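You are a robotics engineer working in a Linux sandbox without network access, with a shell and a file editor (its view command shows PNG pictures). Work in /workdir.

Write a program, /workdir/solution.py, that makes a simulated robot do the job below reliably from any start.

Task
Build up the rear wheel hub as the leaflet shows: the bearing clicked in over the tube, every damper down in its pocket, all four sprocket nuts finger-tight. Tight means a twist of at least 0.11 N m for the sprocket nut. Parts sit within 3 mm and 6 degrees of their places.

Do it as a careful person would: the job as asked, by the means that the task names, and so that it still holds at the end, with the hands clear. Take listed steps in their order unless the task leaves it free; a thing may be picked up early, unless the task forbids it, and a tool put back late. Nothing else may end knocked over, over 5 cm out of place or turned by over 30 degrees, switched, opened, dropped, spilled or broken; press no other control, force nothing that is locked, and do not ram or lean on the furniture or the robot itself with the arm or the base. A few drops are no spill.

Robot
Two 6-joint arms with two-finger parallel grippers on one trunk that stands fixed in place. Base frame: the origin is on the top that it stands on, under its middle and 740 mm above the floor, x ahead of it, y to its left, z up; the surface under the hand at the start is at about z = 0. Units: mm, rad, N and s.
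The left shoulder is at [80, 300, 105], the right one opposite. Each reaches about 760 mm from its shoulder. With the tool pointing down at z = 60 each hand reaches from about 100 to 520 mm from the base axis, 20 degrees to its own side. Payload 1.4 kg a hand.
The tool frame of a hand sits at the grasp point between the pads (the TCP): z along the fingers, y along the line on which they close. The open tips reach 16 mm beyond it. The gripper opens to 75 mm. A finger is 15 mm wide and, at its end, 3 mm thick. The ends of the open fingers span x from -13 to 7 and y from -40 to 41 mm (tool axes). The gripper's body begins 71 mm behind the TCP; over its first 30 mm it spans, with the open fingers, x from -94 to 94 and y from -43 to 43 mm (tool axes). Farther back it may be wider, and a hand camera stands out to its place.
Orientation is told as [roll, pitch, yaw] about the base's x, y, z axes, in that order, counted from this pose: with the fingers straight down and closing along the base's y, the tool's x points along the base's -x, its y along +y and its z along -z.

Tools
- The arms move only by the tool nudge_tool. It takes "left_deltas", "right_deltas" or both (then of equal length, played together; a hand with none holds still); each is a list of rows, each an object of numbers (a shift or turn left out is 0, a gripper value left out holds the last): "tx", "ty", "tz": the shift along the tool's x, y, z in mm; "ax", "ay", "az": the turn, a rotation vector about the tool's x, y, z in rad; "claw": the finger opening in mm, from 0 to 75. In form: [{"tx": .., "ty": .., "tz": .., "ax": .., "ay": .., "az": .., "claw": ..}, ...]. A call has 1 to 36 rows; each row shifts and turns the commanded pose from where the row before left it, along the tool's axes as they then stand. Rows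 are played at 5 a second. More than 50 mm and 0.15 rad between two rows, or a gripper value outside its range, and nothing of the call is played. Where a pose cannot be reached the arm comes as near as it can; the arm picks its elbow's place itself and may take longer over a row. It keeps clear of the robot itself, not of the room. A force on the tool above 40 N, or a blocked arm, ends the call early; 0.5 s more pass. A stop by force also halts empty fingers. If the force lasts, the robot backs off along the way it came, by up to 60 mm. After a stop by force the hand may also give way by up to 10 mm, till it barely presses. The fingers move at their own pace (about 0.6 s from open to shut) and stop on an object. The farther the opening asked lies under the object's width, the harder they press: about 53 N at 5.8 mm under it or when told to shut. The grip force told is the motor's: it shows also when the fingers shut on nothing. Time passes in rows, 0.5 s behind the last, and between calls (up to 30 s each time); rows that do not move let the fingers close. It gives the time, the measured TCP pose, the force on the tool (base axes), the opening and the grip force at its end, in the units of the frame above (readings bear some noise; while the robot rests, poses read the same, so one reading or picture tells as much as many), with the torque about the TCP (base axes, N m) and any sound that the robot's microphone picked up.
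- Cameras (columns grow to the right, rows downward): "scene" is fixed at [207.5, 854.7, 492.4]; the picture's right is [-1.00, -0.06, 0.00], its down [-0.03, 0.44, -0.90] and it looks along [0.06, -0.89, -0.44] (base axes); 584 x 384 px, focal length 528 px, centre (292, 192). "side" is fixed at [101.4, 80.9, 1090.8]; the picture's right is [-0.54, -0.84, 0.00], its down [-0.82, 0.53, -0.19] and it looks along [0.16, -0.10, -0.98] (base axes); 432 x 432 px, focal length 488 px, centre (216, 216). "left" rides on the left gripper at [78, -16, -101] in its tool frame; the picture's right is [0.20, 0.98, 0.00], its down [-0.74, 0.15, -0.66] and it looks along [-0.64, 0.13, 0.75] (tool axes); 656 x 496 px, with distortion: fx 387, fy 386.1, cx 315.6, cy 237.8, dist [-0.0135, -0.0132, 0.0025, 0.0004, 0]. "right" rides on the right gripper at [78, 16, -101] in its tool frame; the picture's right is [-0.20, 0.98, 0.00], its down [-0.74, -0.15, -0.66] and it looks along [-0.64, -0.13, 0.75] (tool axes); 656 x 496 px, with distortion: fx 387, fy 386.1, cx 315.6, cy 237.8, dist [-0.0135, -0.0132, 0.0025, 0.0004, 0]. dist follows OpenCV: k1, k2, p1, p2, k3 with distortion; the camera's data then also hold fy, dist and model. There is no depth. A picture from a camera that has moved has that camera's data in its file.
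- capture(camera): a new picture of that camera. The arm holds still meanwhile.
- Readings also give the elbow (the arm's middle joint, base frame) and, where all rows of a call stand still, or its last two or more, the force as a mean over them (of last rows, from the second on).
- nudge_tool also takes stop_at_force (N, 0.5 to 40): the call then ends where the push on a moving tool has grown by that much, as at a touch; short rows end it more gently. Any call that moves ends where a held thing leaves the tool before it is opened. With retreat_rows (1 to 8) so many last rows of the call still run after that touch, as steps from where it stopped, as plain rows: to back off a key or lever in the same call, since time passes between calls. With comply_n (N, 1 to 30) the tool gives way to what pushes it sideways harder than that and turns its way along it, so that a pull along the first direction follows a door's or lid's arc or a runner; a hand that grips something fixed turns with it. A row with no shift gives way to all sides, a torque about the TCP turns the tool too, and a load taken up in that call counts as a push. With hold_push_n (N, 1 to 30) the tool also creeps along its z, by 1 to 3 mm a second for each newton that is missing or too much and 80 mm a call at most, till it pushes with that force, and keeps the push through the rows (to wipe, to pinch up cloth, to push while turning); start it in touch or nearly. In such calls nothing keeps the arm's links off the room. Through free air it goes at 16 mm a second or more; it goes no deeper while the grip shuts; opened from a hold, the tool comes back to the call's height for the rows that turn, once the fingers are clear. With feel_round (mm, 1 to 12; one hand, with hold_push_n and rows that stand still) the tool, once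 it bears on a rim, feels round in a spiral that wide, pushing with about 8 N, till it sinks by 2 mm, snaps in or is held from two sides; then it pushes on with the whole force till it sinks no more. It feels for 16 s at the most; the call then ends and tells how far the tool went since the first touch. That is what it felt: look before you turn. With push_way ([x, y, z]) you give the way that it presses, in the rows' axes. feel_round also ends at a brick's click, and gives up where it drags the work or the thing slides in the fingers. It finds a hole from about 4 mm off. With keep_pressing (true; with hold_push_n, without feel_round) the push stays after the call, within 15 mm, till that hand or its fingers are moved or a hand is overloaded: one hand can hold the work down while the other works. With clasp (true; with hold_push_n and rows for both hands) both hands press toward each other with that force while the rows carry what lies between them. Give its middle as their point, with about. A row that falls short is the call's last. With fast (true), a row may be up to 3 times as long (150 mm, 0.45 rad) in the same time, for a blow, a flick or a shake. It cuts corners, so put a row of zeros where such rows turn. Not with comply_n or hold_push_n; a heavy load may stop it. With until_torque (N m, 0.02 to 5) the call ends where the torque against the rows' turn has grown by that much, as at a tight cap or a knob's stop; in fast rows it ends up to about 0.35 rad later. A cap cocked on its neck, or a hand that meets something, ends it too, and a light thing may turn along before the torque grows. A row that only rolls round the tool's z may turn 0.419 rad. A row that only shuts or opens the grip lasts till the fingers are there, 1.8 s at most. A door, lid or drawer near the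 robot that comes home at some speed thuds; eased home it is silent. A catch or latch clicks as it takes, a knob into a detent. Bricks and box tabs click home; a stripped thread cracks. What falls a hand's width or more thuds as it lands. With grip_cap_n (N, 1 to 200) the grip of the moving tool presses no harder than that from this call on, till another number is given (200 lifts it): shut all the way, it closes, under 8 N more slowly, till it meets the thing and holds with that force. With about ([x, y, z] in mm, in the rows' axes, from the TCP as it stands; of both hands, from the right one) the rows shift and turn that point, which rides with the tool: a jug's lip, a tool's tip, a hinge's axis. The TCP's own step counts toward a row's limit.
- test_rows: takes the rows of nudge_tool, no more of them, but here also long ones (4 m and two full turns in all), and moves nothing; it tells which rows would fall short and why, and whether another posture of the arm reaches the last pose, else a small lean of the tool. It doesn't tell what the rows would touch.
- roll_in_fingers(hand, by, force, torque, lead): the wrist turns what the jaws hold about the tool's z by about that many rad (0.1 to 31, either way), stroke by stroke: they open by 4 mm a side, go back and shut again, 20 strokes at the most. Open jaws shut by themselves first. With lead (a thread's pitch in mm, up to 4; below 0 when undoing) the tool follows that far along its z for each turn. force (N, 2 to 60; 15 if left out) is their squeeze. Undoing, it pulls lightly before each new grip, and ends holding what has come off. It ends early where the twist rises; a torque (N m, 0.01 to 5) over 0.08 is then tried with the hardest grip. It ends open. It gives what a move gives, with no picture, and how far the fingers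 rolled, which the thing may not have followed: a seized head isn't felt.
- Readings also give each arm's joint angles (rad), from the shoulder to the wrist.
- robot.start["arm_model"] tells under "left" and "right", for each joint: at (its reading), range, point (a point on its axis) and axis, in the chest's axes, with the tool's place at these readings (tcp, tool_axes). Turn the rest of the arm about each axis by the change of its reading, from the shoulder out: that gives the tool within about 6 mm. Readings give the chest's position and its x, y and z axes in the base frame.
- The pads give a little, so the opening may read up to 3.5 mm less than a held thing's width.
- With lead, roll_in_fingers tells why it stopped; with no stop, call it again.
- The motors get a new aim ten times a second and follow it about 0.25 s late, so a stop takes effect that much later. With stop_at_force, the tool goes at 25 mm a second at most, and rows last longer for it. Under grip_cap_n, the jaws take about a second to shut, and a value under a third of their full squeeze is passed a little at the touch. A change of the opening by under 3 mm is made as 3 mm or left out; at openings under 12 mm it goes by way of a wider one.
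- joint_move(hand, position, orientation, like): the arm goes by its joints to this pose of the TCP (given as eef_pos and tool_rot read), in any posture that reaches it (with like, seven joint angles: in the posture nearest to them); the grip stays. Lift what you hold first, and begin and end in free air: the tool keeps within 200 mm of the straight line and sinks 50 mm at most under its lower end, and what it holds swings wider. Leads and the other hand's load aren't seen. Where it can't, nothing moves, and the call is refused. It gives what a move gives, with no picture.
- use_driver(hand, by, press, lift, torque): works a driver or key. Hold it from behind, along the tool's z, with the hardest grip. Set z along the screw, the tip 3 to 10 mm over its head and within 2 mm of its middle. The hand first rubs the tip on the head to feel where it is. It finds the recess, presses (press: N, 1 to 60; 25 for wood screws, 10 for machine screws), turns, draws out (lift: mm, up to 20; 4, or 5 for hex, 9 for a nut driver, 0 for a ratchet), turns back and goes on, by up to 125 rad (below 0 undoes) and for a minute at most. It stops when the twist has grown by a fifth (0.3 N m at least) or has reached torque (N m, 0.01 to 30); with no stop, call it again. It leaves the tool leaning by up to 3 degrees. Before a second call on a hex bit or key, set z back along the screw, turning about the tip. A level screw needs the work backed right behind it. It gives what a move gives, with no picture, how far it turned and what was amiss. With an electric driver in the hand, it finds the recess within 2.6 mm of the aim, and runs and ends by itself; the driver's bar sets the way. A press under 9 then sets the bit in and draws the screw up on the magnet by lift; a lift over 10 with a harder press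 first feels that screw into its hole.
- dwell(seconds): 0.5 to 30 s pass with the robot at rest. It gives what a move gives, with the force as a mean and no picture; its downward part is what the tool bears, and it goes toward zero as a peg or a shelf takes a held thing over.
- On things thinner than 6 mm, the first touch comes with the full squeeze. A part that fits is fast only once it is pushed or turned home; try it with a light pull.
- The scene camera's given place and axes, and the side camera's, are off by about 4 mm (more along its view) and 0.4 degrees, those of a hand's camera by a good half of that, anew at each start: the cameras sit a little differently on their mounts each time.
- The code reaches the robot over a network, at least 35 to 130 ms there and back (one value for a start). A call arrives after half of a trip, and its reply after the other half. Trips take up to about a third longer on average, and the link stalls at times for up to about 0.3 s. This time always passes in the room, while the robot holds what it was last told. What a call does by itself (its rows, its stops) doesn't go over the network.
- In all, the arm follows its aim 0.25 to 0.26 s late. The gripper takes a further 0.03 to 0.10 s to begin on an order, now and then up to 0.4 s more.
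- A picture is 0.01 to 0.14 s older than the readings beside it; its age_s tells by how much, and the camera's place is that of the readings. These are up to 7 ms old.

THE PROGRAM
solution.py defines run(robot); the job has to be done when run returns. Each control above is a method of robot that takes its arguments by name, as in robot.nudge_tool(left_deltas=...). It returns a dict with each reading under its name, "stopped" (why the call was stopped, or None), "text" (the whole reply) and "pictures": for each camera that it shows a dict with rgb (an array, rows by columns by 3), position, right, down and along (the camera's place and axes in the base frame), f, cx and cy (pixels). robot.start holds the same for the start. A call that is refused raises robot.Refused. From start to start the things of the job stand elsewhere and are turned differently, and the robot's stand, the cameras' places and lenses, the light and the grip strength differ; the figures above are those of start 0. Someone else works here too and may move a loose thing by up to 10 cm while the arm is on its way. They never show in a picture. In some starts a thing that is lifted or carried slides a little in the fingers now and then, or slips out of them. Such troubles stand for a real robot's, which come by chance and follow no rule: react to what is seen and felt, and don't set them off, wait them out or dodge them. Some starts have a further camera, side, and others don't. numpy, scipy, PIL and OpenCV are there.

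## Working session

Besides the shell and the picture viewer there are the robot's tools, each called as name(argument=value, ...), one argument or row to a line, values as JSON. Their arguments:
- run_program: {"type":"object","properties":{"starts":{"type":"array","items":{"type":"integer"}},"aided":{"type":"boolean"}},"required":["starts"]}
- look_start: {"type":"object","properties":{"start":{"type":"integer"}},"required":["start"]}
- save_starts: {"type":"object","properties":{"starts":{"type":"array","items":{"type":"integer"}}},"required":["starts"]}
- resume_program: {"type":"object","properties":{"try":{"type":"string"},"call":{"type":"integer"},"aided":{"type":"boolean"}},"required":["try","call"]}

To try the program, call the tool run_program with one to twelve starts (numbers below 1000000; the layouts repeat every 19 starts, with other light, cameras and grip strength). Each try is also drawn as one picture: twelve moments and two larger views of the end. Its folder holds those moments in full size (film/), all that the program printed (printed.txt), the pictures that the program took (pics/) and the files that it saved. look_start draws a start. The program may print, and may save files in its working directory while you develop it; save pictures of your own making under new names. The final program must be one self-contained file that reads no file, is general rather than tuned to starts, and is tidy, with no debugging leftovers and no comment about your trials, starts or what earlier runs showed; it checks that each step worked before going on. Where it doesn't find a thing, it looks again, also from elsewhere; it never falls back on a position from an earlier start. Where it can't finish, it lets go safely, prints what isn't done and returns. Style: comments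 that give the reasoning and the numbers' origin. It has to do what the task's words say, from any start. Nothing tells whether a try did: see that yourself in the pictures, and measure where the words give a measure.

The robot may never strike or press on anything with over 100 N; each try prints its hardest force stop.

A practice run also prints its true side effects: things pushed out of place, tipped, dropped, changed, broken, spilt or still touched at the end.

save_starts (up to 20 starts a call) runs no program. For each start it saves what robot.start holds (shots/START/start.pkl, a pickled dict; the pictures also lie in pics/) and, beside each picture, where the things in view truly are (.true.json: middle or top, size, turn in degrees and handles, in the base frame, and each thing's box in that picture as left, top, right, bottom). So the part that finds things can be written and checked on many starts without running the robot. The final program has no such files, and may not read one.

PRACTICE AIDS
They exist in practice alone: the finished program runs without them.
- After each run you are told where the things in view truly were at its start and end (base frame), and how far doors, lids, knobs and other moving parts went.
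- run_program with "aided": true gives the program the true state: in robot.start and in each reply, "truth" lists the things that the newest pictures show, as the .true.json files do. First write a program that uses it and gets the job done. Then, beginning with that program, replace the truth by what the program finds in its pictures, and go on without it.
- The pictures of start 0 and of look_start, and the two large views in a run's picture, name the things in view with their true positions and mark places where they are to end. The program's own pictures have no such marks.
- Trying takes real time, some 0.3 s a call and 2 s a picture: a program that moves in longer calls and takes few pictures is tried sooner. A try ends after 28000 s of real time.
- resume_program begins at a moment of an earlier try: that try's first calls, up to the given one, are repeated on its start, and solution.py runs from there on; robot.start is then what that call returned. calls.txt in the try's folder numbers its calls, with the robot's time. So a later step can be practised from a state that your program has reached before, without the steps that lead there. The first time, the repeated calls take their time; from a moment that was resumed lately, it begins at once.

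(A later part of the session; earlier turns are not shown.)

```bash
cd /workdir && for f in runs/04[24]_start*/log.txt; do grep -a "stands\|pulled\|by ray\|PLAN" $f | awk -v f=$f '/PLAN/{p=$0;next} /stands/{s=$0;next} /by ray/{r=$0;next} /pulled/{print substr(f,6,12), substr(s,1,110), "|", $0; r=""}' ; done | awk '{ for(i=1;i<=NF;i++) if($i=="pulled" && $(i+1)>1.5) print }' | cut -c1-200
```

```text
042_start203 [465 1908s]    stands [-1.35 -0.35 -0.17 -0.7  -0.35 -2.81] lag 4.47 [1.4, 2.8, 19.0] | [469 1927s]    pulled 8.68 lag -1.59
044_start213 [599 2332s]    stands [-0.07 -0.91 -0.08  0.65 -0.61  0.  ] lag 6.27 [0.7, 1.4, 15.0] | [603 2354s]    pulled 7.25 lag 0.11
044_start215 [294 762s]    stands [-1.26 -0.4  -0.26  1.39 -0.64 -2.66] lag 5.18 [2.2, -0.8, 13.9] | [298 788s]    pulled 6.33 lag -1.42
044_start217 [430 1423s]    stands [-0.07 -1.17  0.8   0.87 -0.32  0.  ] lag 6.39 [-1.6, 1.2, 19.2] | [434 1447s]    pulled 3.93 lag -3.19
044_start219 [601 2079s]    stands [-1.18  0.23 -0.18 -0.49 -0.52 -3.42] lag 4.85 [-3.1, 1.7, 9.9] | [605 2105s]    pulled 7.36 lag -0.75
044_start220 [315 890s]    stands [-1.78  0.31 -0.85  0.34 -1.39  0.  ] lag 6.41 [1.5, 3.0, 19.0] | [319 913s]    pulled 7.59 lag -1.08
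044_start220 [549 2298s]    stands [-0.67 -0.62  0.36 -0.77 -0.43 -2.49] lag 4.68 [2.0, 0.0, 13.9] | [553 2322s]    pulled 6.51 lag -1.24
044_start221 [469 1501s]    stands [-0.28  0.6  -3.73 -0.53  0.16 -4.59] lag 3.83 [2.6, 1.8, 7.0] | [473 1528s]    pulled 4.41 lag -1.9
044_start225 [403 1331s]    stands [-0.54 -3.03  0.83  0.76  0.69  0.  ] lag 6.9 [-1.8, 1.3, 17.8] | [407 1358s]    pulled 9.19 lag -0.19
```

```bash
cd /workdir && show(){ grep -a "stands\|pulled\|by ray\|PLAN\| held\|nut depth" runs/$1/log.txt | awk -v a=$2 -v b=$3 '{n=substr($1,2)+0; if(n>=a && n<=b) print}' | cut -c1-150; echo; }; show 042_start203 455 490; show 044_start215 284 318; show 044_start219 590 625; show 044_start220 538 575
```

```text
[458 1891s]   held nut 0.66 77 0.72 [ 0.38 -2.02  0.62 -1.48  0.54 -0.49] 15.9
[461 1900s]   held nut 0.54 62 0.66 [ 0.25  1.43  1.08  0.43 -0.03 -0.02] 15.9
[463 1902s]   held nut 0.59 69 0.69 [-0.08 -0.81 -0.02 -0.05 -0.01 -0.02] 15.9
[465 1908s]   held nut 0.62 93 0.79 [-0.04  0.17  0.27  0.06 -0.02 -0.07] 15.9
[465 1908s]    stands [-1.35 -0.35 -0.17 -0.7  -0.35 -2.81] lag 4.47 [1.4, 2.8, 19.0]
[469 1927s]    pulled 8.68 lag -1.59
[471 1935s]   held nut 0.53 65 0.67 [-0.36  1.99  0.95 -0.12 -0.41  0.01] 15.6
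[471 1935s]    by ray -0.75
[471 1935s]    stands [-3.35  0.71 -0.94  1.36 -2.83  0.  ] lag 6.28 [2.0, 4.2, 19.8]
[473 1943s]   held nut 0.59 74 0.71 [-0.01  0.16  2.08  0.06  0.32  0.09] 15.4
[473 1943s]    stands [-2.14  0.43 -3.13  0.16 -0.4  -4.48] lag 3.53 [3.4, 1.2, 12.0]
[477 1962s]    pulled 0.11 lag -2.9
[480 1968s]   nut depth 4.88 guess 4.6 0.67 0.78 23.5 0.0
[483 1983s]   nut depth 6.8 guess 5.72 0.73 0.82 13.8 0.02
[486 2003s]   nut depth 7.66 guess 7.64 0.76 0.81 13.8 0.03
[489 2020s]   nut depth 8.31 guess 8.5 0.76 0.82 12.4 0.02

[284 744s]   held nut 0.58 64 0.71 [ 0.93  2.31  9.39  1.21 -0.08 -1.08] 15.5
[290 752s]   held nut 0.56 56 0.67 [ 0.12 -1.35  1.04 -0.25 -0.06 -0.03] 15.5
[292 756s]   held nut 0.57 59 0.68 [ 0.33 -0.71 -0.53 -0.1  -0.02 -0.03] 15.5
[294 762s]   held nut 0.61 68 0.73 [ 0.35  0.13  0.37  0.02 -0.06 -0.  ] 15.5
[294 762s]    stands [-1.26 -0.4  -0.26  1.39 -0.64 -2.66] lag 5.18 [2.2, -0.8, 13.9]
[298 788s]    pulled 6.33 lag -1.42
[300 797s]   held nut 0.62 72 0.72 [-0.36  1.47  1.77  0.47 -0.49  0.06] 15.2
[300 797s]    by ray -0.46
[300 797s]    stands [-2.4   1.03 -2.38 -0.29 -5.05  0.  ] lag 6.54 [1.2, -0.7, 19.2]
[302 808s]   held nut 0.66 74 0.73 [ 0.09  0.23  0.89 -0.02 -0.12  0.06] 15.2
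[302 808s]    by ray -0.4
[302 808s]    stands [-2.72  1.45 -3.01 -0.74 -2.65  0.  ] lag 6.78 [-0.8, 1.0, 17.3]
[304 819s]   held nut 0.68 88 0.79 [ 0.21 -0.35 -0.5  -0.05 -0.01  0.08] 15.2
[304 819s]    stands [-1.9   0.92 -2.31 -0.57 -0.79 -4.43] lag 3.16 [1.8, -1.4, 12.4]
[308 841s]    pulled 0.23 lag -3.66
[311 849s]   nut depth 5.15 guess 5.01 0.7 0.83 23.1 0.05
[314 867s]   nut depth 5.93 guess 5.98 0.69 0.81 12.5 0.05
[317 890s]   nut depth 6.82 guess 6.75 0.77 0.87 12.5 0.04

[594 2059s]   held nut 0.67 59 0.74 [ 0.19 -1.4   0.7  -1.56  0.15 -0.08] 13.9
[597 2069s]   held nut 0.67 65 0.78 [ 0.24  1.51  0.7   0.28  0.18 -0.03] 13.9
[599 2073s]   held nut 0.72 67 0.8 [ 0.19  0.66 -0.21  0.12 -0.01 -0.01] 13.9
[601 2079s]   held nut 0.7 74 0.84 [ 0.11  0.38  0.15  0.07 -0.03 -0.01] 13.9
[601 2079s]    stands [-1.18  0.23 -0.18 -0.49 -0.52 -3.42] lag 4.85 [-3.1, 1.7, 9.9]
[605 2105s]    pulled 7.36 lag -0.75
[607 2119s]   held nut 0.72 75 0.82 [-0.02  0.92  0.09  0.4  -0.12  0.09] 13.9
[607 2119s]    by ray -0.41
[607 2119s]    stands [-2.25  0.14 -0.33  1.14 -3.21  0.  ] lag 7.33 [-2.0, 3.0, 19.1]
[609 2130s]   held nut 0.71 72 0.79 [ 0.33  0.89  0.18 -0.06 -0.07  0.06] 13.9
[609 2130s]    stands [-2.83  0.27 -0.9  -0.31 -1.17 -4.04] lag 4.19 [0.8, -0.1, 12.1]
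[613 2154s]    pulled 0.09 lag -2.86
[616 2162s]   nut depth 5.86 guess 3.65 0.65 0.77 22.9 -0.02
[619 2180s]   nut depth 6.12 guess 6.68 0.72 0.75 13.9 0.04
[622 2207s]   nut depth 6.86 guess 6.94 0.65 0.73 12.5 0.08
[625 2231s]   nut depth 7.6 guess 7.69 0.73 0.74 12.5 0.05

[542 2278s]   held nut 0.69 51 0.7 [ 0.09 -2.05  0.54 -1.17  0.34 -0.32] 13.7
[545 2289s]   held nut 0.62 65 0.78 [-0.12  0.59  1.03 -0.05 -0.   -0.08] 13.7
[547 2293s]   held nut 0.64 59 0.75 [-0.2   1.2   0.12  0.18 -0.02  0.01] 13.7
[549 2298s]   held nut 0.68 64 0.79 [ 0.27  0.83 -0.57  0.1   0.04 -0.01] 13.7
[549 2298s]    stands [-0.67 -0.62  0.36 -0.77 -0.43 -2.49] lag 4.68 [2.0, 0.0, 13.9]
[553 2322s]    pulled 6.51 lag -1.24
[555 2331s]   held nut 0.66 64 0.77 [ 0.01  1.01  0.44  0.33 -0.13  0.1 ] 13.7
[555 2331s]    by ray -0.12
[555 2331s]    stands [-2.12 -0.45  0.01  1.72 -3.04 -0.  ] lag 6.77 [1.0, 0.1, 18.9]
[557 2339s]   held nut 0.7 65 0.78 [ 0.    0.87 -0.1   0.07  0.02  0.01] 13.7
[557 2339s]    stands [-2.37 -0.04  0.09  0.29 -0.92 -4.32] lag 3.19 [3.2, -1.2, 11.3]
[561 2367s]    pulled 0.25 lag -3.08
[564 2380s]   nut depth 5.21 guess 4.52 0.7 0.76 22.7 0.02
[567 2403s]   nut depth 6.73 guess 6.04 0.65 0.69 13.7 -0.06
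[570 2428s]   nut depth 7.79 guess 7.56 0.61 0.7 12.6 0.07
[573 2457s]   nut depth 8.42 guess 8.61 0.61 0.72 12.6 -0.01
```

```bash
cd /workdir && cat src/30_things.py; grep -a "TROUBLE" runs/04[24]_start*/log.txt runs/039_start*/log.txt | sed 's/.*TROUBLE//' | sort | uniq -c | sort -rn | head -40
```

```text
# ---------------------------------------------------------------- the hand's form
# In the tool frame, measured in pictures of the fingers. Each finger is a fin: its front edge (on the
# camera's side) is straight, its back slants away toward -x.

TIP = 16.0
OPEN = 75.0
FINGER_FRONT = 7.0
FINGER_Z = np.array([16.0, 11.0, 0.0, -15.0, -30.0, -45.0, -55.0, -62.0])
FINGER_BACK = np.array([-6.0, -9.8, -18.8, -29.3, -40.2, -62.0, -88.0, -94.0])
FINGER_THICK = np.array([2.7, 3.2, 5.1, 8.8, 15.0, 21.4, 26.0, 28.0])


def finger_slice(z, spacing=1e3):
    """Points on the inner and outer face of the +y finger, shut."""
    back, thick = (np.interp(-z, -FINGER_Z, values) for values in (FINGER_BACK, FINGER_THICK))
    xs = np.linspace(back, FINGER_FRONT, int((FINGER_FRONT - back) / spacing) + 2)
    return [[x, y, z] for x in xs for y in (0, thick)]


def both_fingers(points, opening):
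    points = np.add(points, [0, opening / 2, 0])
    return [points, points * [1, -1, 1]]


def finger_solids(opening):
    pieces = [sum((finger_slice(z) for z in levels), []) for levels in (FINGER_Z[:3], FINGER_Z[2:5], FINGER_Z[4:])]
    return [Solid(points) for piece in pieces for points in both_fingers(piece, opening)]


FINGER_POINTS = sum((finger_slice(z, 5 + (TIP - z) / 5) for z in (16, 12, 7, 1, -6, -15, -25, -36, -47, -60)), [])


def hand_points(side, opening):
    """Points on the fingers, the gripper's body and the camera, for telling how near they come to things."""
    # They lie so close that the standing tube can't pass between them.
    grid = [[x, y, z] for x in np.linspace(-94, 5, 7) for y in np.linspace(-43, 43, 7) for z in (-66, -83, -101)]
    body = [[x, y, z] for x, y, z in grid if x == -94 or abs(y) == 43 or z == -66 and x < -40]
    camera = [[x, y - 16 * side, z] for x, z in ((62, -108), (86, -86), (106, -110), (84, -132)) for y in (-19, 19)]
    return np.vstack(both_fingers(FINGER_POINTS, opening) + [body, camera, [[40, 0, -112]]])


def finger_shape():
    """The outline of the open fingers as their own camera sees it."""
    edges = []
    for way in (-1, 1):
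        back = [[x, way * OPEN / 2, z] for x, z in ((-10.7, 9.8), (-19.75, -1.2), (-30.1, -16.2), (-41.05, -31.2))]
        front = [[6.55, way * (OPEN / 2 + y), z]
                 for y, z in ((2.96, 10.8), (4.76, 0.8), (6.84, -11.2), (13.81, -28.2), (21.41, -46.2))]
        edges += [line(a, b, 8, (-1, 0, 1)) for a, b in zip(back, back[1:])]
        edges += [line(a, b, 8, (0, way, 0)) for a, b in zip(front, front[1:])]
        edges.append(line([5.5, way * (OPEN / 2 + 0.6), TIP], [5.5, way * (OPEN / 2 + 1.4), TIP], 4, Z))
    return Shape(edges)


# ---------------------------------------------------------------- the things
# Sizes in mm, measured in hand camera pictures. Each origin lies in the middle of the underside, but a
# damper's lies on the hub's axis, with its pocket along x.

BOARD_TOP, MAT_TOP = 12.0, 14.0
BOARD_HALF = np.array([135.0, 370.0])
HUB_HEIGHT, BOSS_TOP, SEAT_FLOOR, POCKET_FLOOR = 70.0, 66.0, 56.3, 48.0
CARRIER_DISC, CARRIER_BOSS, STUD_TOP, STUD_CIRCLE = 23.15, 35.0, 41.35, 45.0
SPROCKET_TOP = CARRIER_DISC + 6.0
LEAFLET_HALF, MAT_HALF = 210.0, 85.0
STUDS = ring_points(STUD_CIRCLE, 0, 4, 45 * DEG)


class Kind:
    """A kind of thing.

    bulk:  the room that it takes.
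    folds: how often it looks the same in a full turn about its z (0: it is round).
    screen: what of it hides other things, if not all its bulk.
    seams: the ends of its long straight edges, which a part's outline could be mistaken for.
    """

    def __init__(self, name, shape, bulk, folds=0, screen=None, seams=()):
        self.name, self.shape, self.bulk, self.folds, self.screen = name, shape, bulk, folds, screen or bulk
        self.seams = np.reshape(seams, (-1, 2, 3))
        self.points = np.vstack([solid.corners for solid in bulk])
        self.middle = (self.points.min(0) + self.points.max(0)) / 2
        self.height, self.radius = self.points[:, 2].max(), np.linalg.norm(self.points - self.middle, axis=1).max()


def slab_kind(name, half, bottom, top):
    lower, upper = ([[x * half[0], y * half[1], z] for x, y in ((1, 1), (-1, 1), (-1, -1), (1, -1))] for z in (bottom, top))
    seams = [[corners[k - 1], corners[k]] for corners in (lower, upper) for k in range(4)]
    return Kind(name, Shape([outline(upper, 12)]), [Slab(lower + upper)], 2, seams=seams)


def hub_kind():
    rib = np.vstack([line([26, y, 68.7], [55, y, 68.7], 7) for y in (-1.6, 1.6)])
    edges = [circle(62.0, HUB_HEIGHT, 64), circle(57.1, HUB_HEIGHT, 64), circle(22.74, BOSS_TOP, 32),
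             circle(18.87, BOSS_TOP, 28), circle(9.9, SEAT_FLOOR, 14), circle(72.3, 47.2, 40), fourfold(rib, 45 * DEG)]
    walls = [Ring(57.1, 62, 0, HUB_HEIGHT), Ring(18.87, 22.74, 0, BOSS_TOP)]
    floors = [Ring(9.9, 19, 0, SEAT_FLOOR), Ring(19, 72.3, 0, POCKET_FLOOR)]
    ribs = [Solid(apply(turn(Z, (45 + 90 * k) * DEG), block([22, -1.6, POCKET_FLOOR], [58, 1.6, 68.7]).corners)) for k in range(4)]
    return Kind("hub", Shape(edges, walls), walls + floors + ribs, 4)


def carrier_kind():
    studs = [drum(4, CARRIER_DISC, STUD_TOP, 8, at) for at in STUDS]
    boss = Ring(11.4, 24.5, CARRIER_DISC, CARRIER_BOSS)
    edges = [circle(59.3, CARRIER_DISC, 64), circle(23.46, CARRIER_BOSS, 32), circle(17.74, CARRIER_BOSS + 0.2, 32, 1),
             circle(11.4, CARRIER_BOSS + 0.2, 12)] + [circle(2.95, STUD_TOP, 8, centre=at) for at in STUDS]
    bulk = [Ring(0, 60, 0, CARRIER_DISC), boss] + studs
    return Kind("carrier", Shape(edges, bulk[1:]), bulk, 4, [Ring(0, 60, 17, CARRIER_DISC)] + bulk[1:])


def sprocket_kind():
    holes = [(0, 0, 25.25)] + [(x, y, 11.7) for x, y, _ in ring_points(48.1, 0, 4)] + [(x, y, 4.25) for x, y, _ in STUDS]
    edges = [circle(radius, 6, int(4 + 1.44 * radius), centre=(x, y)) for x, y, radius in holes]
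    return Kind("sprocket", Shape(edges), [Ring(25.25, 74.5, 0, 6)], 4, [Plate(74.5, 6, holes)])


def wheel_kind(carrier, sprocket):
    """The carrier with the sprocket on it, which hides its rim."""
    raised = shift(z=CARRIER_DISC)
    holes = carried(raised, sprocket.shape.edges)
    holes = holes[np.abs(np.linalg.norm(holes[:, :2], axis=1) - STUD_CIRCLE) + np.abs(np.abs(holes[:, 0]) - np.abs(holes[:, 1])) > 12]
    edges = [holes, carrier.shape.edges[carrier.shape.edges[:, 2] > CARRIER_DISC]]
    return Kind("wheel", Shape(edges, carrier.shape.solids), carrier.bulk + [Ring(25.25, 74.5, CARRIER_DISC, SPROCKET_TOP)], 4)


def sleeve_solid(radius, chamfer, height):
    levels = ((radius - 0.6 * chamfer, 0), (radius, chamfer), (radius, height - chamfer), (radius - 0.6 * chamfer, height))
    return Solid(np.vstack([ring_points(r, z, 32) for r, z in levels]))


def tube_kind():
    edges = [circle(r, z, count, brighter) for z in (0, 44) for r, count, brighter in ((9.05, 28, 0), (6.05, 22, 1))]
    return Kind("tube", Shape(edges, [sleeve_solid(9.3, 0.5, 44)], flank=(9.35, 1, 43)), [drum(9.5, 0, 44, 12)])


def collar_kind():
    edges = [circle(r, z, 32) for r, z in ((10.36, 0), (10.85, 0.85), (10.85, 23.15), (10.36, 24))]
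    bores = [circle(6.15, z, 20, 1) for z in (0, 24)]
    shape = Shape(edges, [sleeve_solid(10.85, 0.85, 24)], flank=(10.85, 1, 23), dark=True, inner=bores)
    return Kind("collar", shape, [drum(11, 0, 24, 12)])


def bearing_kind():
    rings = ((18.4, 40, 0), (15.52, 36, 0), (9.17, 24, 0), (6.12, 20, 1))
    edges = [circle(r, z, count, brighter) for z in (0, 12) for r, count, brighter in rings]
    return Kind("bearing", Shape(edges, [drum(18.4, 0, 12, 32)]), [drum(18.5, 0, 12, 16)])


def nut_kind():
    top, foot = ring_points(7.37, 12.8, 6), ring_points(7.37, 1.2, 6)
    edges = [outline(list(top), 1.9), circle(4.15, 12.8, 20, 1), circle(4.15, 0, 20, 1), circle(8.5, 1.2, 24), circle(8.5, 0, 24)]
    solids = [Solid(np.vstack([top, foot])), drum(8.5, 0, 1.2, 16)]
    return Kind("nut", Shape(edges + [line(a, b, 4) for a, b in zip(top, foot)], solids), solids, 6)


def damper_kind():
    """Two rubber blocks, chamfered above and below, and a thin web between their undersides."""

    def level(corners, radius, z):
        inner, end, outer, slot = corners
        arc = np.linspace(np.arctan2(outer[1], outer[0]), np.arctan2(slot[1], slot[0]), 5)
        return np.array([[*inner, z], [*end, z]] + [[radius * np.cos(a), radius * np.sin(a), z] for a in arc])

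    wide = ((23.1, 6.0), (20.76, 16.2), (41.5, 37.0), (55.3, 6.0))
    narrow = ((25.0, 7.6), (23.1, 16.6), (41.4, 35.0), (53.6, 7.6))
    levels = np.array([level(narrow, 54.2, 0), level(wide, 55.6, 3.8), level(wide, 55.6, 16.85), level(narrow, 54.2, 20)])
    edges, inner, solids = [], [], []
    for corners in (levels, levels * [1, -1, 1]):
        rims = [[line(a, b, n) for a, b, n in zip(ring, np.roll(ring, -1, 0), (4, 10, 3, 3, 3, 3, 10))] for ring in corners]
        edges += sum(rims, []) + [line(corners[k, i], corners[k + 1, i], n) for i in (0, 1, 2, 6) for k, n in enumerate((2, 5, 2))]
        inner += rims[3] + [dim(edge) for edge in rims[2] + [line(corners[1, i], corners[2, i], 5) for i in (0, 1, 2, 6)]]
        solids.append(Solid(corners.reshape(-1, 3)))
    edges += [line([x, -5, z], [x, 5, z], 5) for x in (27.45, 49.4) for z in (0, 2.45)]
    solids.append(block([27.45, -8, 0], [49.4, 8, 2.45]))
    return Kind("damper", Shape(edges, solids, dark=True, inner=inner), solids, 1)


BOARD, MAT = slab_kind("board", BOARD_HALF, 0, BOARD_TOP), slab_kind("mat", (MAT_HALF, MAT_HALF), BOARD_TOP, MAT_TOP)
BOARD_RIM = outline(BOARD.seams[4:, 0], 1.5)
HUB, CARRIER, SPROCKET = hub_kind(), carrier_kind(), sprocket_kind()
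WHEEL = wheel_kind(CARRIER, SPROCKET)
TUBE, COLLAR, BEARING, NUT, DAMPER = tube_kind(), collar_kind(), bearing_kind(), nut_kind(), damper_kind()
LEAFLET = Kind("leaflet", None, [Solid([[x, y, z] for x, z in ((0, 0), (193, 265), (193, 0)) for y in (-LEAFLET_HALF, LEAFLET_HALF)])],
               seams=[[[0.73 * z, y, z] for y in (-LEAFLET_HALF, LEAFLET_HALF)] for z in (-2, 3, 8)])
BARS = Kind("bars", None, [block([-67, y - 7, 0], [67, y + 7, 12]) for y in (-35, 35)])  # that the sprocket waits on
# In the board's frame: the wall on the right and a rag on the left, each with 15 mm to spare.
SURROUNDINGS = Kind("surroundings", None, [block([-400, -800, 0], [400, -705, 800]), block([-130, 450, 0], [220, 800, 90])])
# The robot's post and the feet of its arms, with 10 mm to spare: the calibration may shift the frame by that much.
# A foot's plate is thin, but the robot counts the room over it as its body, up to the first joint.
STAND = Kind("stand", None, [drum(60, 0, 75), drum(40, 0, 700, 12)] + [drum(58, 0, 150, 12, (60, y)) for y in (-300, 300)]
             + [block([10, y - 112, 0], [110, y + 112, 76]) for y in (-300, 300)])


class Thing:
    """flat: whether it rests on a level, and doesn't lean. level: the height of its origin when it was last set down."""

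    def __init__(self, kind, pose, flat=True):
        self.kind, self.pose, self.flat, self.level = kind, pose, flat, pose[2, 3]

    @property
    def middle(self):
        return apply(self.pose, self.kind.middle)
     25  the nut isn't where it was
     22  the wheel isn't where it was
     17  the right hand can't get there
     16  the damper lies otherwise than it seemed
     12  the collar can't be reached
      7  the damper isn't where it was
      6  the nut lies otherwise than it seemed
      4  the fingers didn't close on the nut as they should
      4  the collar lies awkwardly
      3  the left hand has no clear way
      3  the collar has tipped in the fingers
      3  the bearing has tipped in the fingers
      3  stopped in row 6 (left hand): the held thing left the tool; the commanded pose is now the measured one
      2  the right hand has no clear way
      2  the hub isn't where it was
      2  the bearing isn't where it was
      2  stopped in row 5 (right hand): the held thing left the tool; the commanded pose is now the measured one
      2  row 1 steps farther than a row can; nothing moved
      1  there is no room to turn the nut
      1  the right hand bears on something
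      1  the nut lies awkwardly
      1  the fingers didn't close on the bearing as they should
      1  the damper wasn't between the fingers
      1  the collar isn't where it was
      1  the collar doesn't show in the fingers
      1  the bearing is stuck short of its place
      1  the bearing doesn't go in
      1  stopped in row 9 (left hand): the held thing left the tool; the commanded pose is now the measured one
      1  stopped in row 8 (left hand): the held thing left the tool; the commanded pose is now the measured one
      1  stopped in row 5 (right hand): the force on the tool passed its limit at 40 N (the readings are from after the stop); the commanded pose is now the measured one
      1  stopped in row 5 (left hand): the held thing left the tool; the commanded pose is now the measured one
      1  stopped in row 3 (right hand): the force on the tool passed its limit at 59 N (the readings are from after the stop) (hand on the robot's body); the commanded pose is now the measured one
      1  stopped in row 21 (left hand): the held thing left the tool; the commanded pose is now the measured one
      1  stopped in row 20 (right hand): the force on the tool passed its limit at 40 N (the readings are from after the stop); the commanded pose is now the measured one
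      1  stopped in row 2 (right hand): the force on the tool passed its limit at 40 N (the readings are from after the stop); the commanded pose is now the measured one
      1  stopped in row 10 (right hand): the held thing left the tool; the commanded pose is now the measured one
```

```bash
cd /workdir && cat src/20_vision.py
```

```text
# ---------------------------------------------------------------- solids and edges

class Solid:
    """A convex solid, held as the planes of its corners' hull."""

    def __init__(self, corners):
        self.corners = np.asarray(corners, float)
        planes = np.unique(ConvexHull(self.corners).equations.round(4), axis=0)
        self.normals, self.offsets = planes[:, :3], planes[:, 3]
        self.middle = (self.corners.min(0) + self.corners.max(0)) / 2
        self.radius = np.linalg.norm(self.corners - self.middle, axis=1).max()

    def distance(self, points):
        """Signed, and too small rather than too large near the solid's edges."""
        return (points @ self.normals.T + self.offsets).max(-1)

    def crossed(self, eye, points, grown=0.0, beyond=False):
        """Whether the sight line to each point (or on beyond it) passes through the solid."""
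        start = self.normals @ eye + self.offsets - grown
        rate = (points - eye) @ self.normals.T
        along = -start / np.where(np.abs(rate) < 1e-9, 1e-9, rate)
        enters = np.where(rate < 0, along, 0).max(-1)
        leaves = np.where(rate >= 0, along, np.inf).min(-1)
        return enters < (leaves if beyond else np.minimum(leaves, 1))


class Slab(Solid):
    """The board, which hides what lies on the table close behind it, but nothing that stands on it."""

    def crossed(self, eye, points, grown=0.0, beyond=False):
        return super().crossed(eye, points) & (points[..., 2] < BOARD_TOP - 2.5) & (not beyond)


class Ring:
    """A round wall about the z axis. It serves as a Solid does, for eyes that look down on it."""

    def __init__(self, inner, outer, bottom, top):
        self.inner, self.outer, self.bottom, self.top = inner, outer, bottom, top
        self.corners = np.vstack([ring_points(outer, z, 24) for z in (bottom, top)])
        self.middle, self.radius = np.array([0, 0, (bottom + top) / 2]), np.hypot(outer, (top - bottom) / 2)

    def distance(self, points):
        radius, z = np.linalg.norm(points[..., :2], axis=-1), points[..., 2]
        return np.maximum(np.maximum(self.inner - radius, radius - self.outer), np.maximum(self.bottom - z, z - self.top))

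    def crossed(self, eye, points, grown=0.0, beyond=False):
        flat, down = (points - eye)[..., :2], np.minimum(points[..., 2] - eye[2], -1e-6)
        first, last = np.maximum((self.top + grown - eye[2]) / down, 0), (self.bottom - eye[2]) / down
        last = last if beyond else np.minimum(last, 1)
        nearest = np.clip(-(flat @ eye[:2]) / ((flat ** 2).sum(-1) + 1e-9), first, last)
        radii = np.linalg.norm(eye[:2] + np.stack([first, last, nearest])[..., None] * flat, axis=-1)
        return (first < last) & (radii.max(0) > self.inner - grown) & (radii.min(0) < self.outer + grown)


class Plate:
    """A round plate with round holes (x, y, radius), for telling what it hides."""

    def __init__(self, radius, thickness, holes):
        self.radius, self.thickness, self.holes = radius, thickness, np.array(holes)
        self.middle = np.array([0, 0, thickness / 2])

    def crossed(self, eye, points, grown=0.0, beyond=False):
        rays = points - eye
        along = np.stack([(z - eye[2]) / np.minimum(rays[..., 2], -1e-6) for z in (0, self.thickness)])
        at = eye[:2] + along[..., None] * rays[..., :2]
        through = (np.linalg.norm(at[..., None, :] - self.holes[:, :2], axis=-1) < self.holes[:, 2] - grown).all(0).any(-1)
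        return (np.linalg.norm(at, axis=-1) < self.radius + grown).any(0) & ~through & (beyond | (along[0] < 1.01))


def covers(solids, eye, points, grown=0.0, beyond=False):
    hit = np.zeros(points.shape[:-1], bool)
    for solid in solids:
        hit |= solid.crossed(eye, points, grown, beyond)
    return hit


def ring_points(radius, z, count, phase=0.0):
    angles = phase + np.arange(count) * 2 * np.pi / count
    return np.stack([radius * np.cos(angles), radius * np.sin(angles), np.full(count, float(z))], 1)


def drum(radius, bottom, top, sides=20, centre=(0, 0)):
    return Solid(np.vstack([ring_points(radius, bottom, sides), ring_points(radius, top, sides)]) + [*centre[:2], 0])


def block(low, high):
    return Solid([[x, y, z] for x in (low[0], high[0]) for y in (low[1], high[1]) for z in (low[2], high[2])])


# An edge is an array of samples: point (3), tangent (3), the way to its brighter side (3, or zeros), and the
# contrast from which on it speaks for the thing. Bare ground gives about 0.2, a clear edge 0.8.

PLAIN, DIM = 0.4, 0.27


def circle(radius, z, count, brighter=0, centre=(0, 0)):
    """brighter: +1 if the outside is brighter, -1 if the inside is."""
    out = ring_points(1.0, 0, count, np.pi / count)
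    return np.hstack([radius * out + [*centre[:2], z], np.cross(Z, out), brighter * out, np.full((count, 1), PLAIN)])


def line(start, end, count, brighter=(0, 0, 0)):
    start, end = np.asarray(start, float), np.asarray(end, float)
    points = start + (end - start) * ((np.arange(count) + 0.5) / count)[:, None]
    return np.hstack([points, np.tile([*unit(end - start), *brighter, PLAIN], (count, 1))])


def outline(corners, spacing, closed=True):
    ends = list(corners[1:]) + ([corners[0]] if closed else [])
    return np.vstack([line(a, b, max(1, round(np.linalg.norm(np.subtract(b, a)) / spacing)))
                      for a, b in zip(corners, ends)])


def dim(edges):
    """Edges that show in some lights only, so that their lack tells little."""
    return np.c_[edges[:, :9], np.full(len(edges), DIM)]


def carried(pose, edges):
    return np.hstack([apply(pose, edges[:, :3]), edges[:, 3:6] @ pose[:3, :3].T, edges[:, 6:9] @ pose[:3, :3].T, edges[:, 9:]])


def fourfold(edges, phase=0.0):
    return np.vstack([carried(turn(Z, phase + k * np.pi / 2), edges) for k in range(4)])


class Shape:
    """What a thing looks like, in its own frame: its edges, and the solids that hide some of them.

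    flank: radius, bottom and top of a round side, whose outline depends on the eye.
    dark:  the thing is black, so that only its outline shows, and that as a step up in brightness.
    inner: edges of a dark thing that show none the less.
    """

    def __init__(self, edges, solids=(), flank=None, dark=False, inner=()):
        self.edges, self.solids, self.flank, self.dark = np.vstack(edges), list(solids), flank, dark
        self.inner = np.vstack(inner) if len(inner) else np.zeros((0, 10))
        self.round = np.abs((self.edges[:, :2] * self.edges[:, 3:5]).sum(1)).max() < 1e-6

    def seen_from(self, eye):
        edges = self.edges
        if self.flank and np.hypot(*eye[:2]) > 1.5 * self.flank[0]:
            radius, bottom, top = self.flank
            bearing, half = np.arctan2(eye[1], eye[0]), np.arccos(radius / np.hypot(*eye[:2]))
            feet = [radius * np.array([np.cos(a), np.sin(a)]) for a in (bearing - half, bearing + half)]
            count = int((top - bottom) / 2 * np.hypot(*eye[:2]) / np.linalg.norm(eye)) + 1
            edges = np.vstack([edges] + [line([*foot, bottom], [*foot, top], count) for foot in feet])
        if self.dark:
            across = unit(np.cross(edges[:, 3:6], edges[:, :3] - eye))
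            left, right = (covers(self.solids, eye, edges[:, :3] + way * across, beyond=True) for way in (0.35, -0.35))
            edges = np.hstack([edges[:, :6], across * np.where(left, -1, 1)[:, None], edges[:, 9:]])[left != right]
            return np.vstack([edges, self.inner[~covers(self.solids, eye, self.inner[:, :3], -0.15)]])
        return edges[~covers(self.solids, eye, edges[:, :3], -0.15)]


# ---------------------------------------------------------------- pictures

def camera_pose(picture):
    pose = shift(*picture["position"])
    pose[:3, :3] = Rotation.from_matrix(np.array([picture[k] for k in ("right", "down", "along")]).T).as_matrix()
    return pose


def colour_cast(picture):
    """The colour of the gripper's body at the picture's foot, which is grey, with a mean of 1."""
    colour = np.median(picture["rgb"][-66:-6, 230:-230], axis=(0, 1)) + 2.0
    return colour / colour.mean()


class View:
    """A picture, the pose of its camera, and what is known to stand in the way."""

    def __init__(self, picture, pose, cast=1.0):
        self.rgb, self.pose = picture["rgb"], pose
        self.screens, self.balls, self.seams = [], np.zeros((0, 4)), np.zeros((0, 2, 3))
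        self.focal = np.array([picture["f"], picture.get("fy", picture["f"])])
        self.centre = np.array([picture["cx"], picture["cy"]])
        self.distortion = np.array(picture.get("dist", np.zeros(5)), float)
        # The square root evens out the contrast of edges in light and in shade.
        self.develop(np.sqrt(self.rgb / np.float32(255 * cast) + 0.01))

    def develop(self, tone):
        self.tone = cv2.GaussianBlur(tone, (0, 0), 0.8)
        self.slopes = [cv2.Sobel(self.tone, -1, *order) / 8 for order in ((1, 0), (0, 1))]
        self.faint = max(0.006, 2.5 * float(np.median(np.linalg.norm(self.slopes[0][::4, ::4], axis=2))))

    def scale(self, point):
        """Pixels per mm."""
        return self.focal[0] / np.linalg.norm(point - place(self.pose))

    def coarse(self, thing):
        """The view at half its size if a thing looks large in it, so that a rough guess finds its edges."""
        if self.scale(thing.middle) * thing.kind.radius < 55:
            return self
        half = copy.copy(self)
        half.focal, half.centre = self.focal / 2, (self.centre - 0.5) / 2
        half.develop(cv2.resize(self.tone, None, fx=0.5, fy=0.5, interpolation=cv2.INTER_AREA))
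        return half

    def pixels(self, points):
        local = apply(inverse(self.pose), points)
        x, y = np.moveaxis(np.clip(local[..., :2] / np.maximum(local[..., 2:], 1), -1.6, 1.6), -1, 0)
        k1, k2, p1, p2, k3 = self.distortion
        r2 = x * x + y * y
        radial = 1 + r2 * (k1 + r2 * (k2 + r2 * k3))
        bent = [x * radial + 2 * p1 * x * y + p2 * (r2 + 2 * x * x), y * radial + p1 * (r2 + 2 * y * y) + 2 * p2 * x * y]
        return np.stack(bent, -1) * self.focal + self.centre

    def rays(self, pixels):
        matrix = np.array([[self.focal[0], 0, self.centre[0]], [0, self.focal[1], self.centre[1]], [0, 0, 1]])
        flat = cv2.undistortPoints(np.asarray(pixels, float).reshape(-1, 1, 2), matrix, self.distortion)[:, 0]
        return np.c_[flat, np.ones(len(flat))] @ self.pose[:3, :3].T

    def on_level(self, pixels, z):
        rays = self.rays(pixels)
        return place(self.pose) + rays * ((z - self.pose[2, 3]) / np.minimum(rays[:, 2], -1e-3))[:, None]

    def framed(self, pixels):
        # The gripper's body fills the picture's lowest fifth.
        height, width = self.tone.shape[:2]
        return (pixels > 3).all(-1) & (pixels[..., 0] < width - 4) & (pixels[..., 1] < 0.77 * height)

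    def hide_behind(self, screens):
        """screens: what stands in the way, as (solids, pose) pairs."""
        eye = place(self.pose)
        self.screens = [(solid, inverse(pose)) for solids, pose in screens for solid in solids]
        self.balls = np.reshape([[*apply(pose, solid.middle) - eye, solid.radius] for solids, pose in screens for solid in solids], (-1, 4))

    def shows(self, points, grown=0.8):
        eye = place(self.pose)
        clear = self.framed(self.pixels(points)) & ((points - eye) @ self.pose[:3, 2] > 30)
        if clear.any():
            # Only a solid whose ball reaches into the cone of these sight lines can hide any.
            rays, distances = unit(points[clear] - eye), np.linalg.norm(self.balls[:, :3], axis=1)
            axis, sizes = unit(rays.mean(0)), (self.balls[:, 3] + 2 * grown + 1) / distances
            aside = np.arccos(np.clip(self.balls[:, :3] @ axis / distances, -1, 1)) - np.arccos(min((rays @ axis).min(), 1))
            for k in np.flatnonzero((sizes > 1) | (aside < np.arcsin(np.minimum(sizes, 1)))):
                solid, back = self.screens[k]
                clear[clear] = ~solid.crossed(apply(back, eye), apply(back, points[clear]), grown)
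        return clear

    def on_seams(self, edges):
        """Which edge samples run along a known straight edge in the picture, within 2.5 mm and 12 degrees."""
        rays, (starts, ends) = edges[:, :3] - place(self.pose), np.moveaxis(self.seams - place(self.pose), 1, 0)
        planes = unit(np.cross(starts, ends))
        between = (rays @ np.cross(planes, starts).T > 0) & (rays @ np.cross(ends, planes).T > 0)
        along = np.abs(unit(np.cross(rays, edges[:, 3:6])) @ planes.T) > np.cos(12 * DEG)
        return (between & along & (np.abs(rays @ planes.T) < 2.5)).any(1)

    def sample(self, image, pixels):
        rows = pixels.reshape(-1, pixels.shape[-2], 2).astype(np.float32)
        return cv2.remap(image, rows, None, cv2.INTER_LINEAR).reshape(*pixels.shape[:-1], -1)

    def edges_of(self, shape, pose):
        """The shape's edge samples that this view should show, in the shape's frame."""
        edges = shape.seen_from(apply(inverse(pose), place(self.pose)))
        if not shape.dark and abs(pose[2, 2]) < 0.5:
            edges[:, 6:9] = 0  # a shiny bore is dark only while it stands upright
        return edges[self.shows(apply(pose, edges[:, :3]))]

    def trace(self, edges):
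        """Pixels, normals and polarity (1: brighter along the normal, 0: not known) of edge samples."""
        pixels = self.pixels(edges[:, :3])
        normals = unit(self.pixels(edges[:, :3] + 0.1 * edges[:, 3:6]) - pixels)[:, ::-1] * [-1, 1]
        side = ((self.pixels(edges[:, :3] + 0.1 * edges[:, 6:9]) - pixels) * normals).sum(1)
        return pixels, normals * np.where(side < 0, -1, 1)[:, None], np.abs(side) > 1e-6

    def contrast(self, pixels, normals, polar):
        """The slope of the picture across each edge sample at several pixels: (samples, pixels)."""
        slope = sum(self.sample(self.slopes[k], pixels) * normals[:, None, k:k + 1] for k in (0, 1))
        return np.linalg.norm(slope, axis=2) * (~polar[:, None] | (slope.sum(2) > 0))

    def match(self, edges, reach):
        """Seeks each sample's edge along its normal: (found pixels, normals, whether found)."""
        pixels, normals, polar = self.trace(edges)
        steps = np.arange(-reach - 1, reach + 1.01, 0.5)
        slope = self.contrast(pixels[:, None] + normals[:, None] * steps[:, None], normals, polar)
        peaks = (slope[:, 1:-1] >= slope[:, :-2]) & (slope[:, 1:-1] > slope[:, 2:])
        merit = np.sqrt(slope[:, 1:-1]) * peaks * np.exp(-(steps[1:-1] / reach) ** 2)
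        best, rows = merit.argmax(1) + 1, np.arange(len(edges))
        before, top, after = (slope[rows, best + k] for k in (-1, 0, 1))
        offset = steps[best] + 0.25 * (before - after) / np.minimum(before - 2 * top + after, -1e-9)
        return pixels + normals * offset[:, None], normals, (merit.max(1) > 0) & (top > self.faint)

    @lru_cache(maxsize=4)
    def edge_maps(self):
        """The contrast at each pixel, from 0 to 255: for 16 ways to the brighter side, then for 8 with either side brighter."""
        maps = np.zeros((24,) + self.tone.shape[:2], np.uint8)
        for k, (x, y, _) in enumerate(ring_points(1, 0, 16)[:8]):
            slope = cv2.addWeighted(self.slopes[0], x, self.slopes[1], y, 0)
            size, rising = np.sqrt(cv2.transform(slope * slope, np.ones((1, 3)))), cv2.transform(slope, np.ones((1, 3))) > 0
            maps[16 + k] = 255 * size / (size + 3 * self.faint)
            maps[k], maps[8 + k] = maps[16 + k] * rising, maps[16 + k] * ~rising
        return maps

    def slide(self, edges, reach, stride=1.0):
        """Slides the edges' picture over the view: (best mean contrast from 0 to 1, its shift in pixels)."""
        pixels, normals, polar = self.trace(edges)
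        ways = np.rint(np.arctan2(normals[:, 1], normals[:, 0]) * 8 / np.pi).astype(int)
        steps, (height, width) = np.arange(-reach, reach + 0.01, stride), self.tone.shape[:2]
        columns, rows = (np.clip(np.rint(pixels[:, k, None] + steps), 0, end - 1).astype(np.int32) for k, end in enumerate((width, height)))
        rows += np.where(polar, ways % 16, 16 + ways % 8)[:, None].astype(np.int32) * height
        merit = self.edge_maps().take(rows[:, :, None] * width + columns[:, None]).mean(0) / 255
        row, column = np.unravel_index(merit.argmax(), merit.shape)
        return merit.max(), steps[[column, row]]


class Fit:
    """A shape's pose refined until its edges lie on those of one or more views.

    spread: how far the pose may lie from expected, as a 6 x 6 covariance or as six deviations
    (turns about, then shifts along the world's axes). reaches: the search width of each round, in pixels.
    ties: gives further misfits of a pose, each in its own deviations.
    Afterwards share is the part of the expected edge samples that were found within a pixel.
    """

    def __init__(self, shape, pose, views, spread, reaches=(5, 3, 2, 2), expected=None, ties=None):
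        spread = np.asarray(spread, float)
        prior = np.linalg.inv(spread) if spread.ndim == 2 else np.diag(spread ** -2.0)
        expected = pose if expected is None else expected
        self.shape, self.pose, self.share, self.count, self.information = shape, pose, 0.0, 0, np.zeros((6, 6))
        for reach in reaches:
            matches, wanted = [], 0
            for view in views:
                edges = view.edges_of(shape, self.pose)
                wanted += len(edges)
                if len(edges):
                    pixels, normals, found = view.match(carried(self.pose, edges), reach)
                    matches.append((view, edges[found, :3], pixels[found], normals[found]))
            if sum(len(match[1]) for match in matches) < 6:
                self.share, self.count = 0.0, 0
                return
            for _ in range(3):
                errors, rates = map(np.concatenate, zip(*(self.linearised(*match) for match in matches)))
                # Cauchy weights. Neighbouring samples err alike, so each counts as good to 1 px only.
                weights = 1 / (1 + (errors / max(0.5, reach / 4)) ** 2)
                self.information = rates.T @ (rates * weights[:, None])
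                pull = rates.T @ (weights * errors) + prior @ difference(self.pose, expected)
                stiffness = self.information + prior
                if ties:
                    misfits = ties(self.pose)
                    rates = np.array([ties(moved(self.pose, step)) - misfits for step in 1e-3 * np.eye(6)]) / 1e-3
                    pull, stiffness = pull + rates @ misfits, stiffness + rates @ rates.T
                self.pose = moved(self.pose, -np.linalg.solve(stiffness, pull))
            if shape.round:
                self.pose = self.pose @ turn(Z, -yaw_of(inverse(expected) @ self.pose))
            self.count = float(np.exp(-errors ** 2).sum())
            self.share = self.count / wanted

    def linearised(self, view, points, pixels, normals):
        points = apply(self.pose, points)
        local = apply(inverse(view.pose), points)
        gain = normals * view.focal / local[:, 2:]
        rate = np.c_[gain, -(gain * local[:, :2]).sum(1) / local[:, 2]] @ view.pose[:3, :3].T
        return ((view.pixels(points) - pixels) * normals).sum(1), np.c_[np.cross(points - place(self.pose), rate), rate]


def slid(shape, pose, view, reach, stride=1.0, level=True):
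    """The pose shifted to where the shape's edges suit the view best: (merit, pose).

    It is shifted along its own level, or else square to the line of sight.
    """
    edges = carried(pose, view.edges_of(shape, pose))
    if len(edges) < 8:
        return 0.0, pose
    merit, by = view.slide(edges, reach, stride)
    middle, eye = edges[:, :3].mean(0), place(view.pose)
    pixel = view.pixels(middle) + by
    there = view.on_level(pixel, middle[2])[0] if level else eye + unit(view.rays(pixel)[0]) * np.linalg.norm(middle - eye)
    return merit, shift(*(there - middle)) @ pose
```

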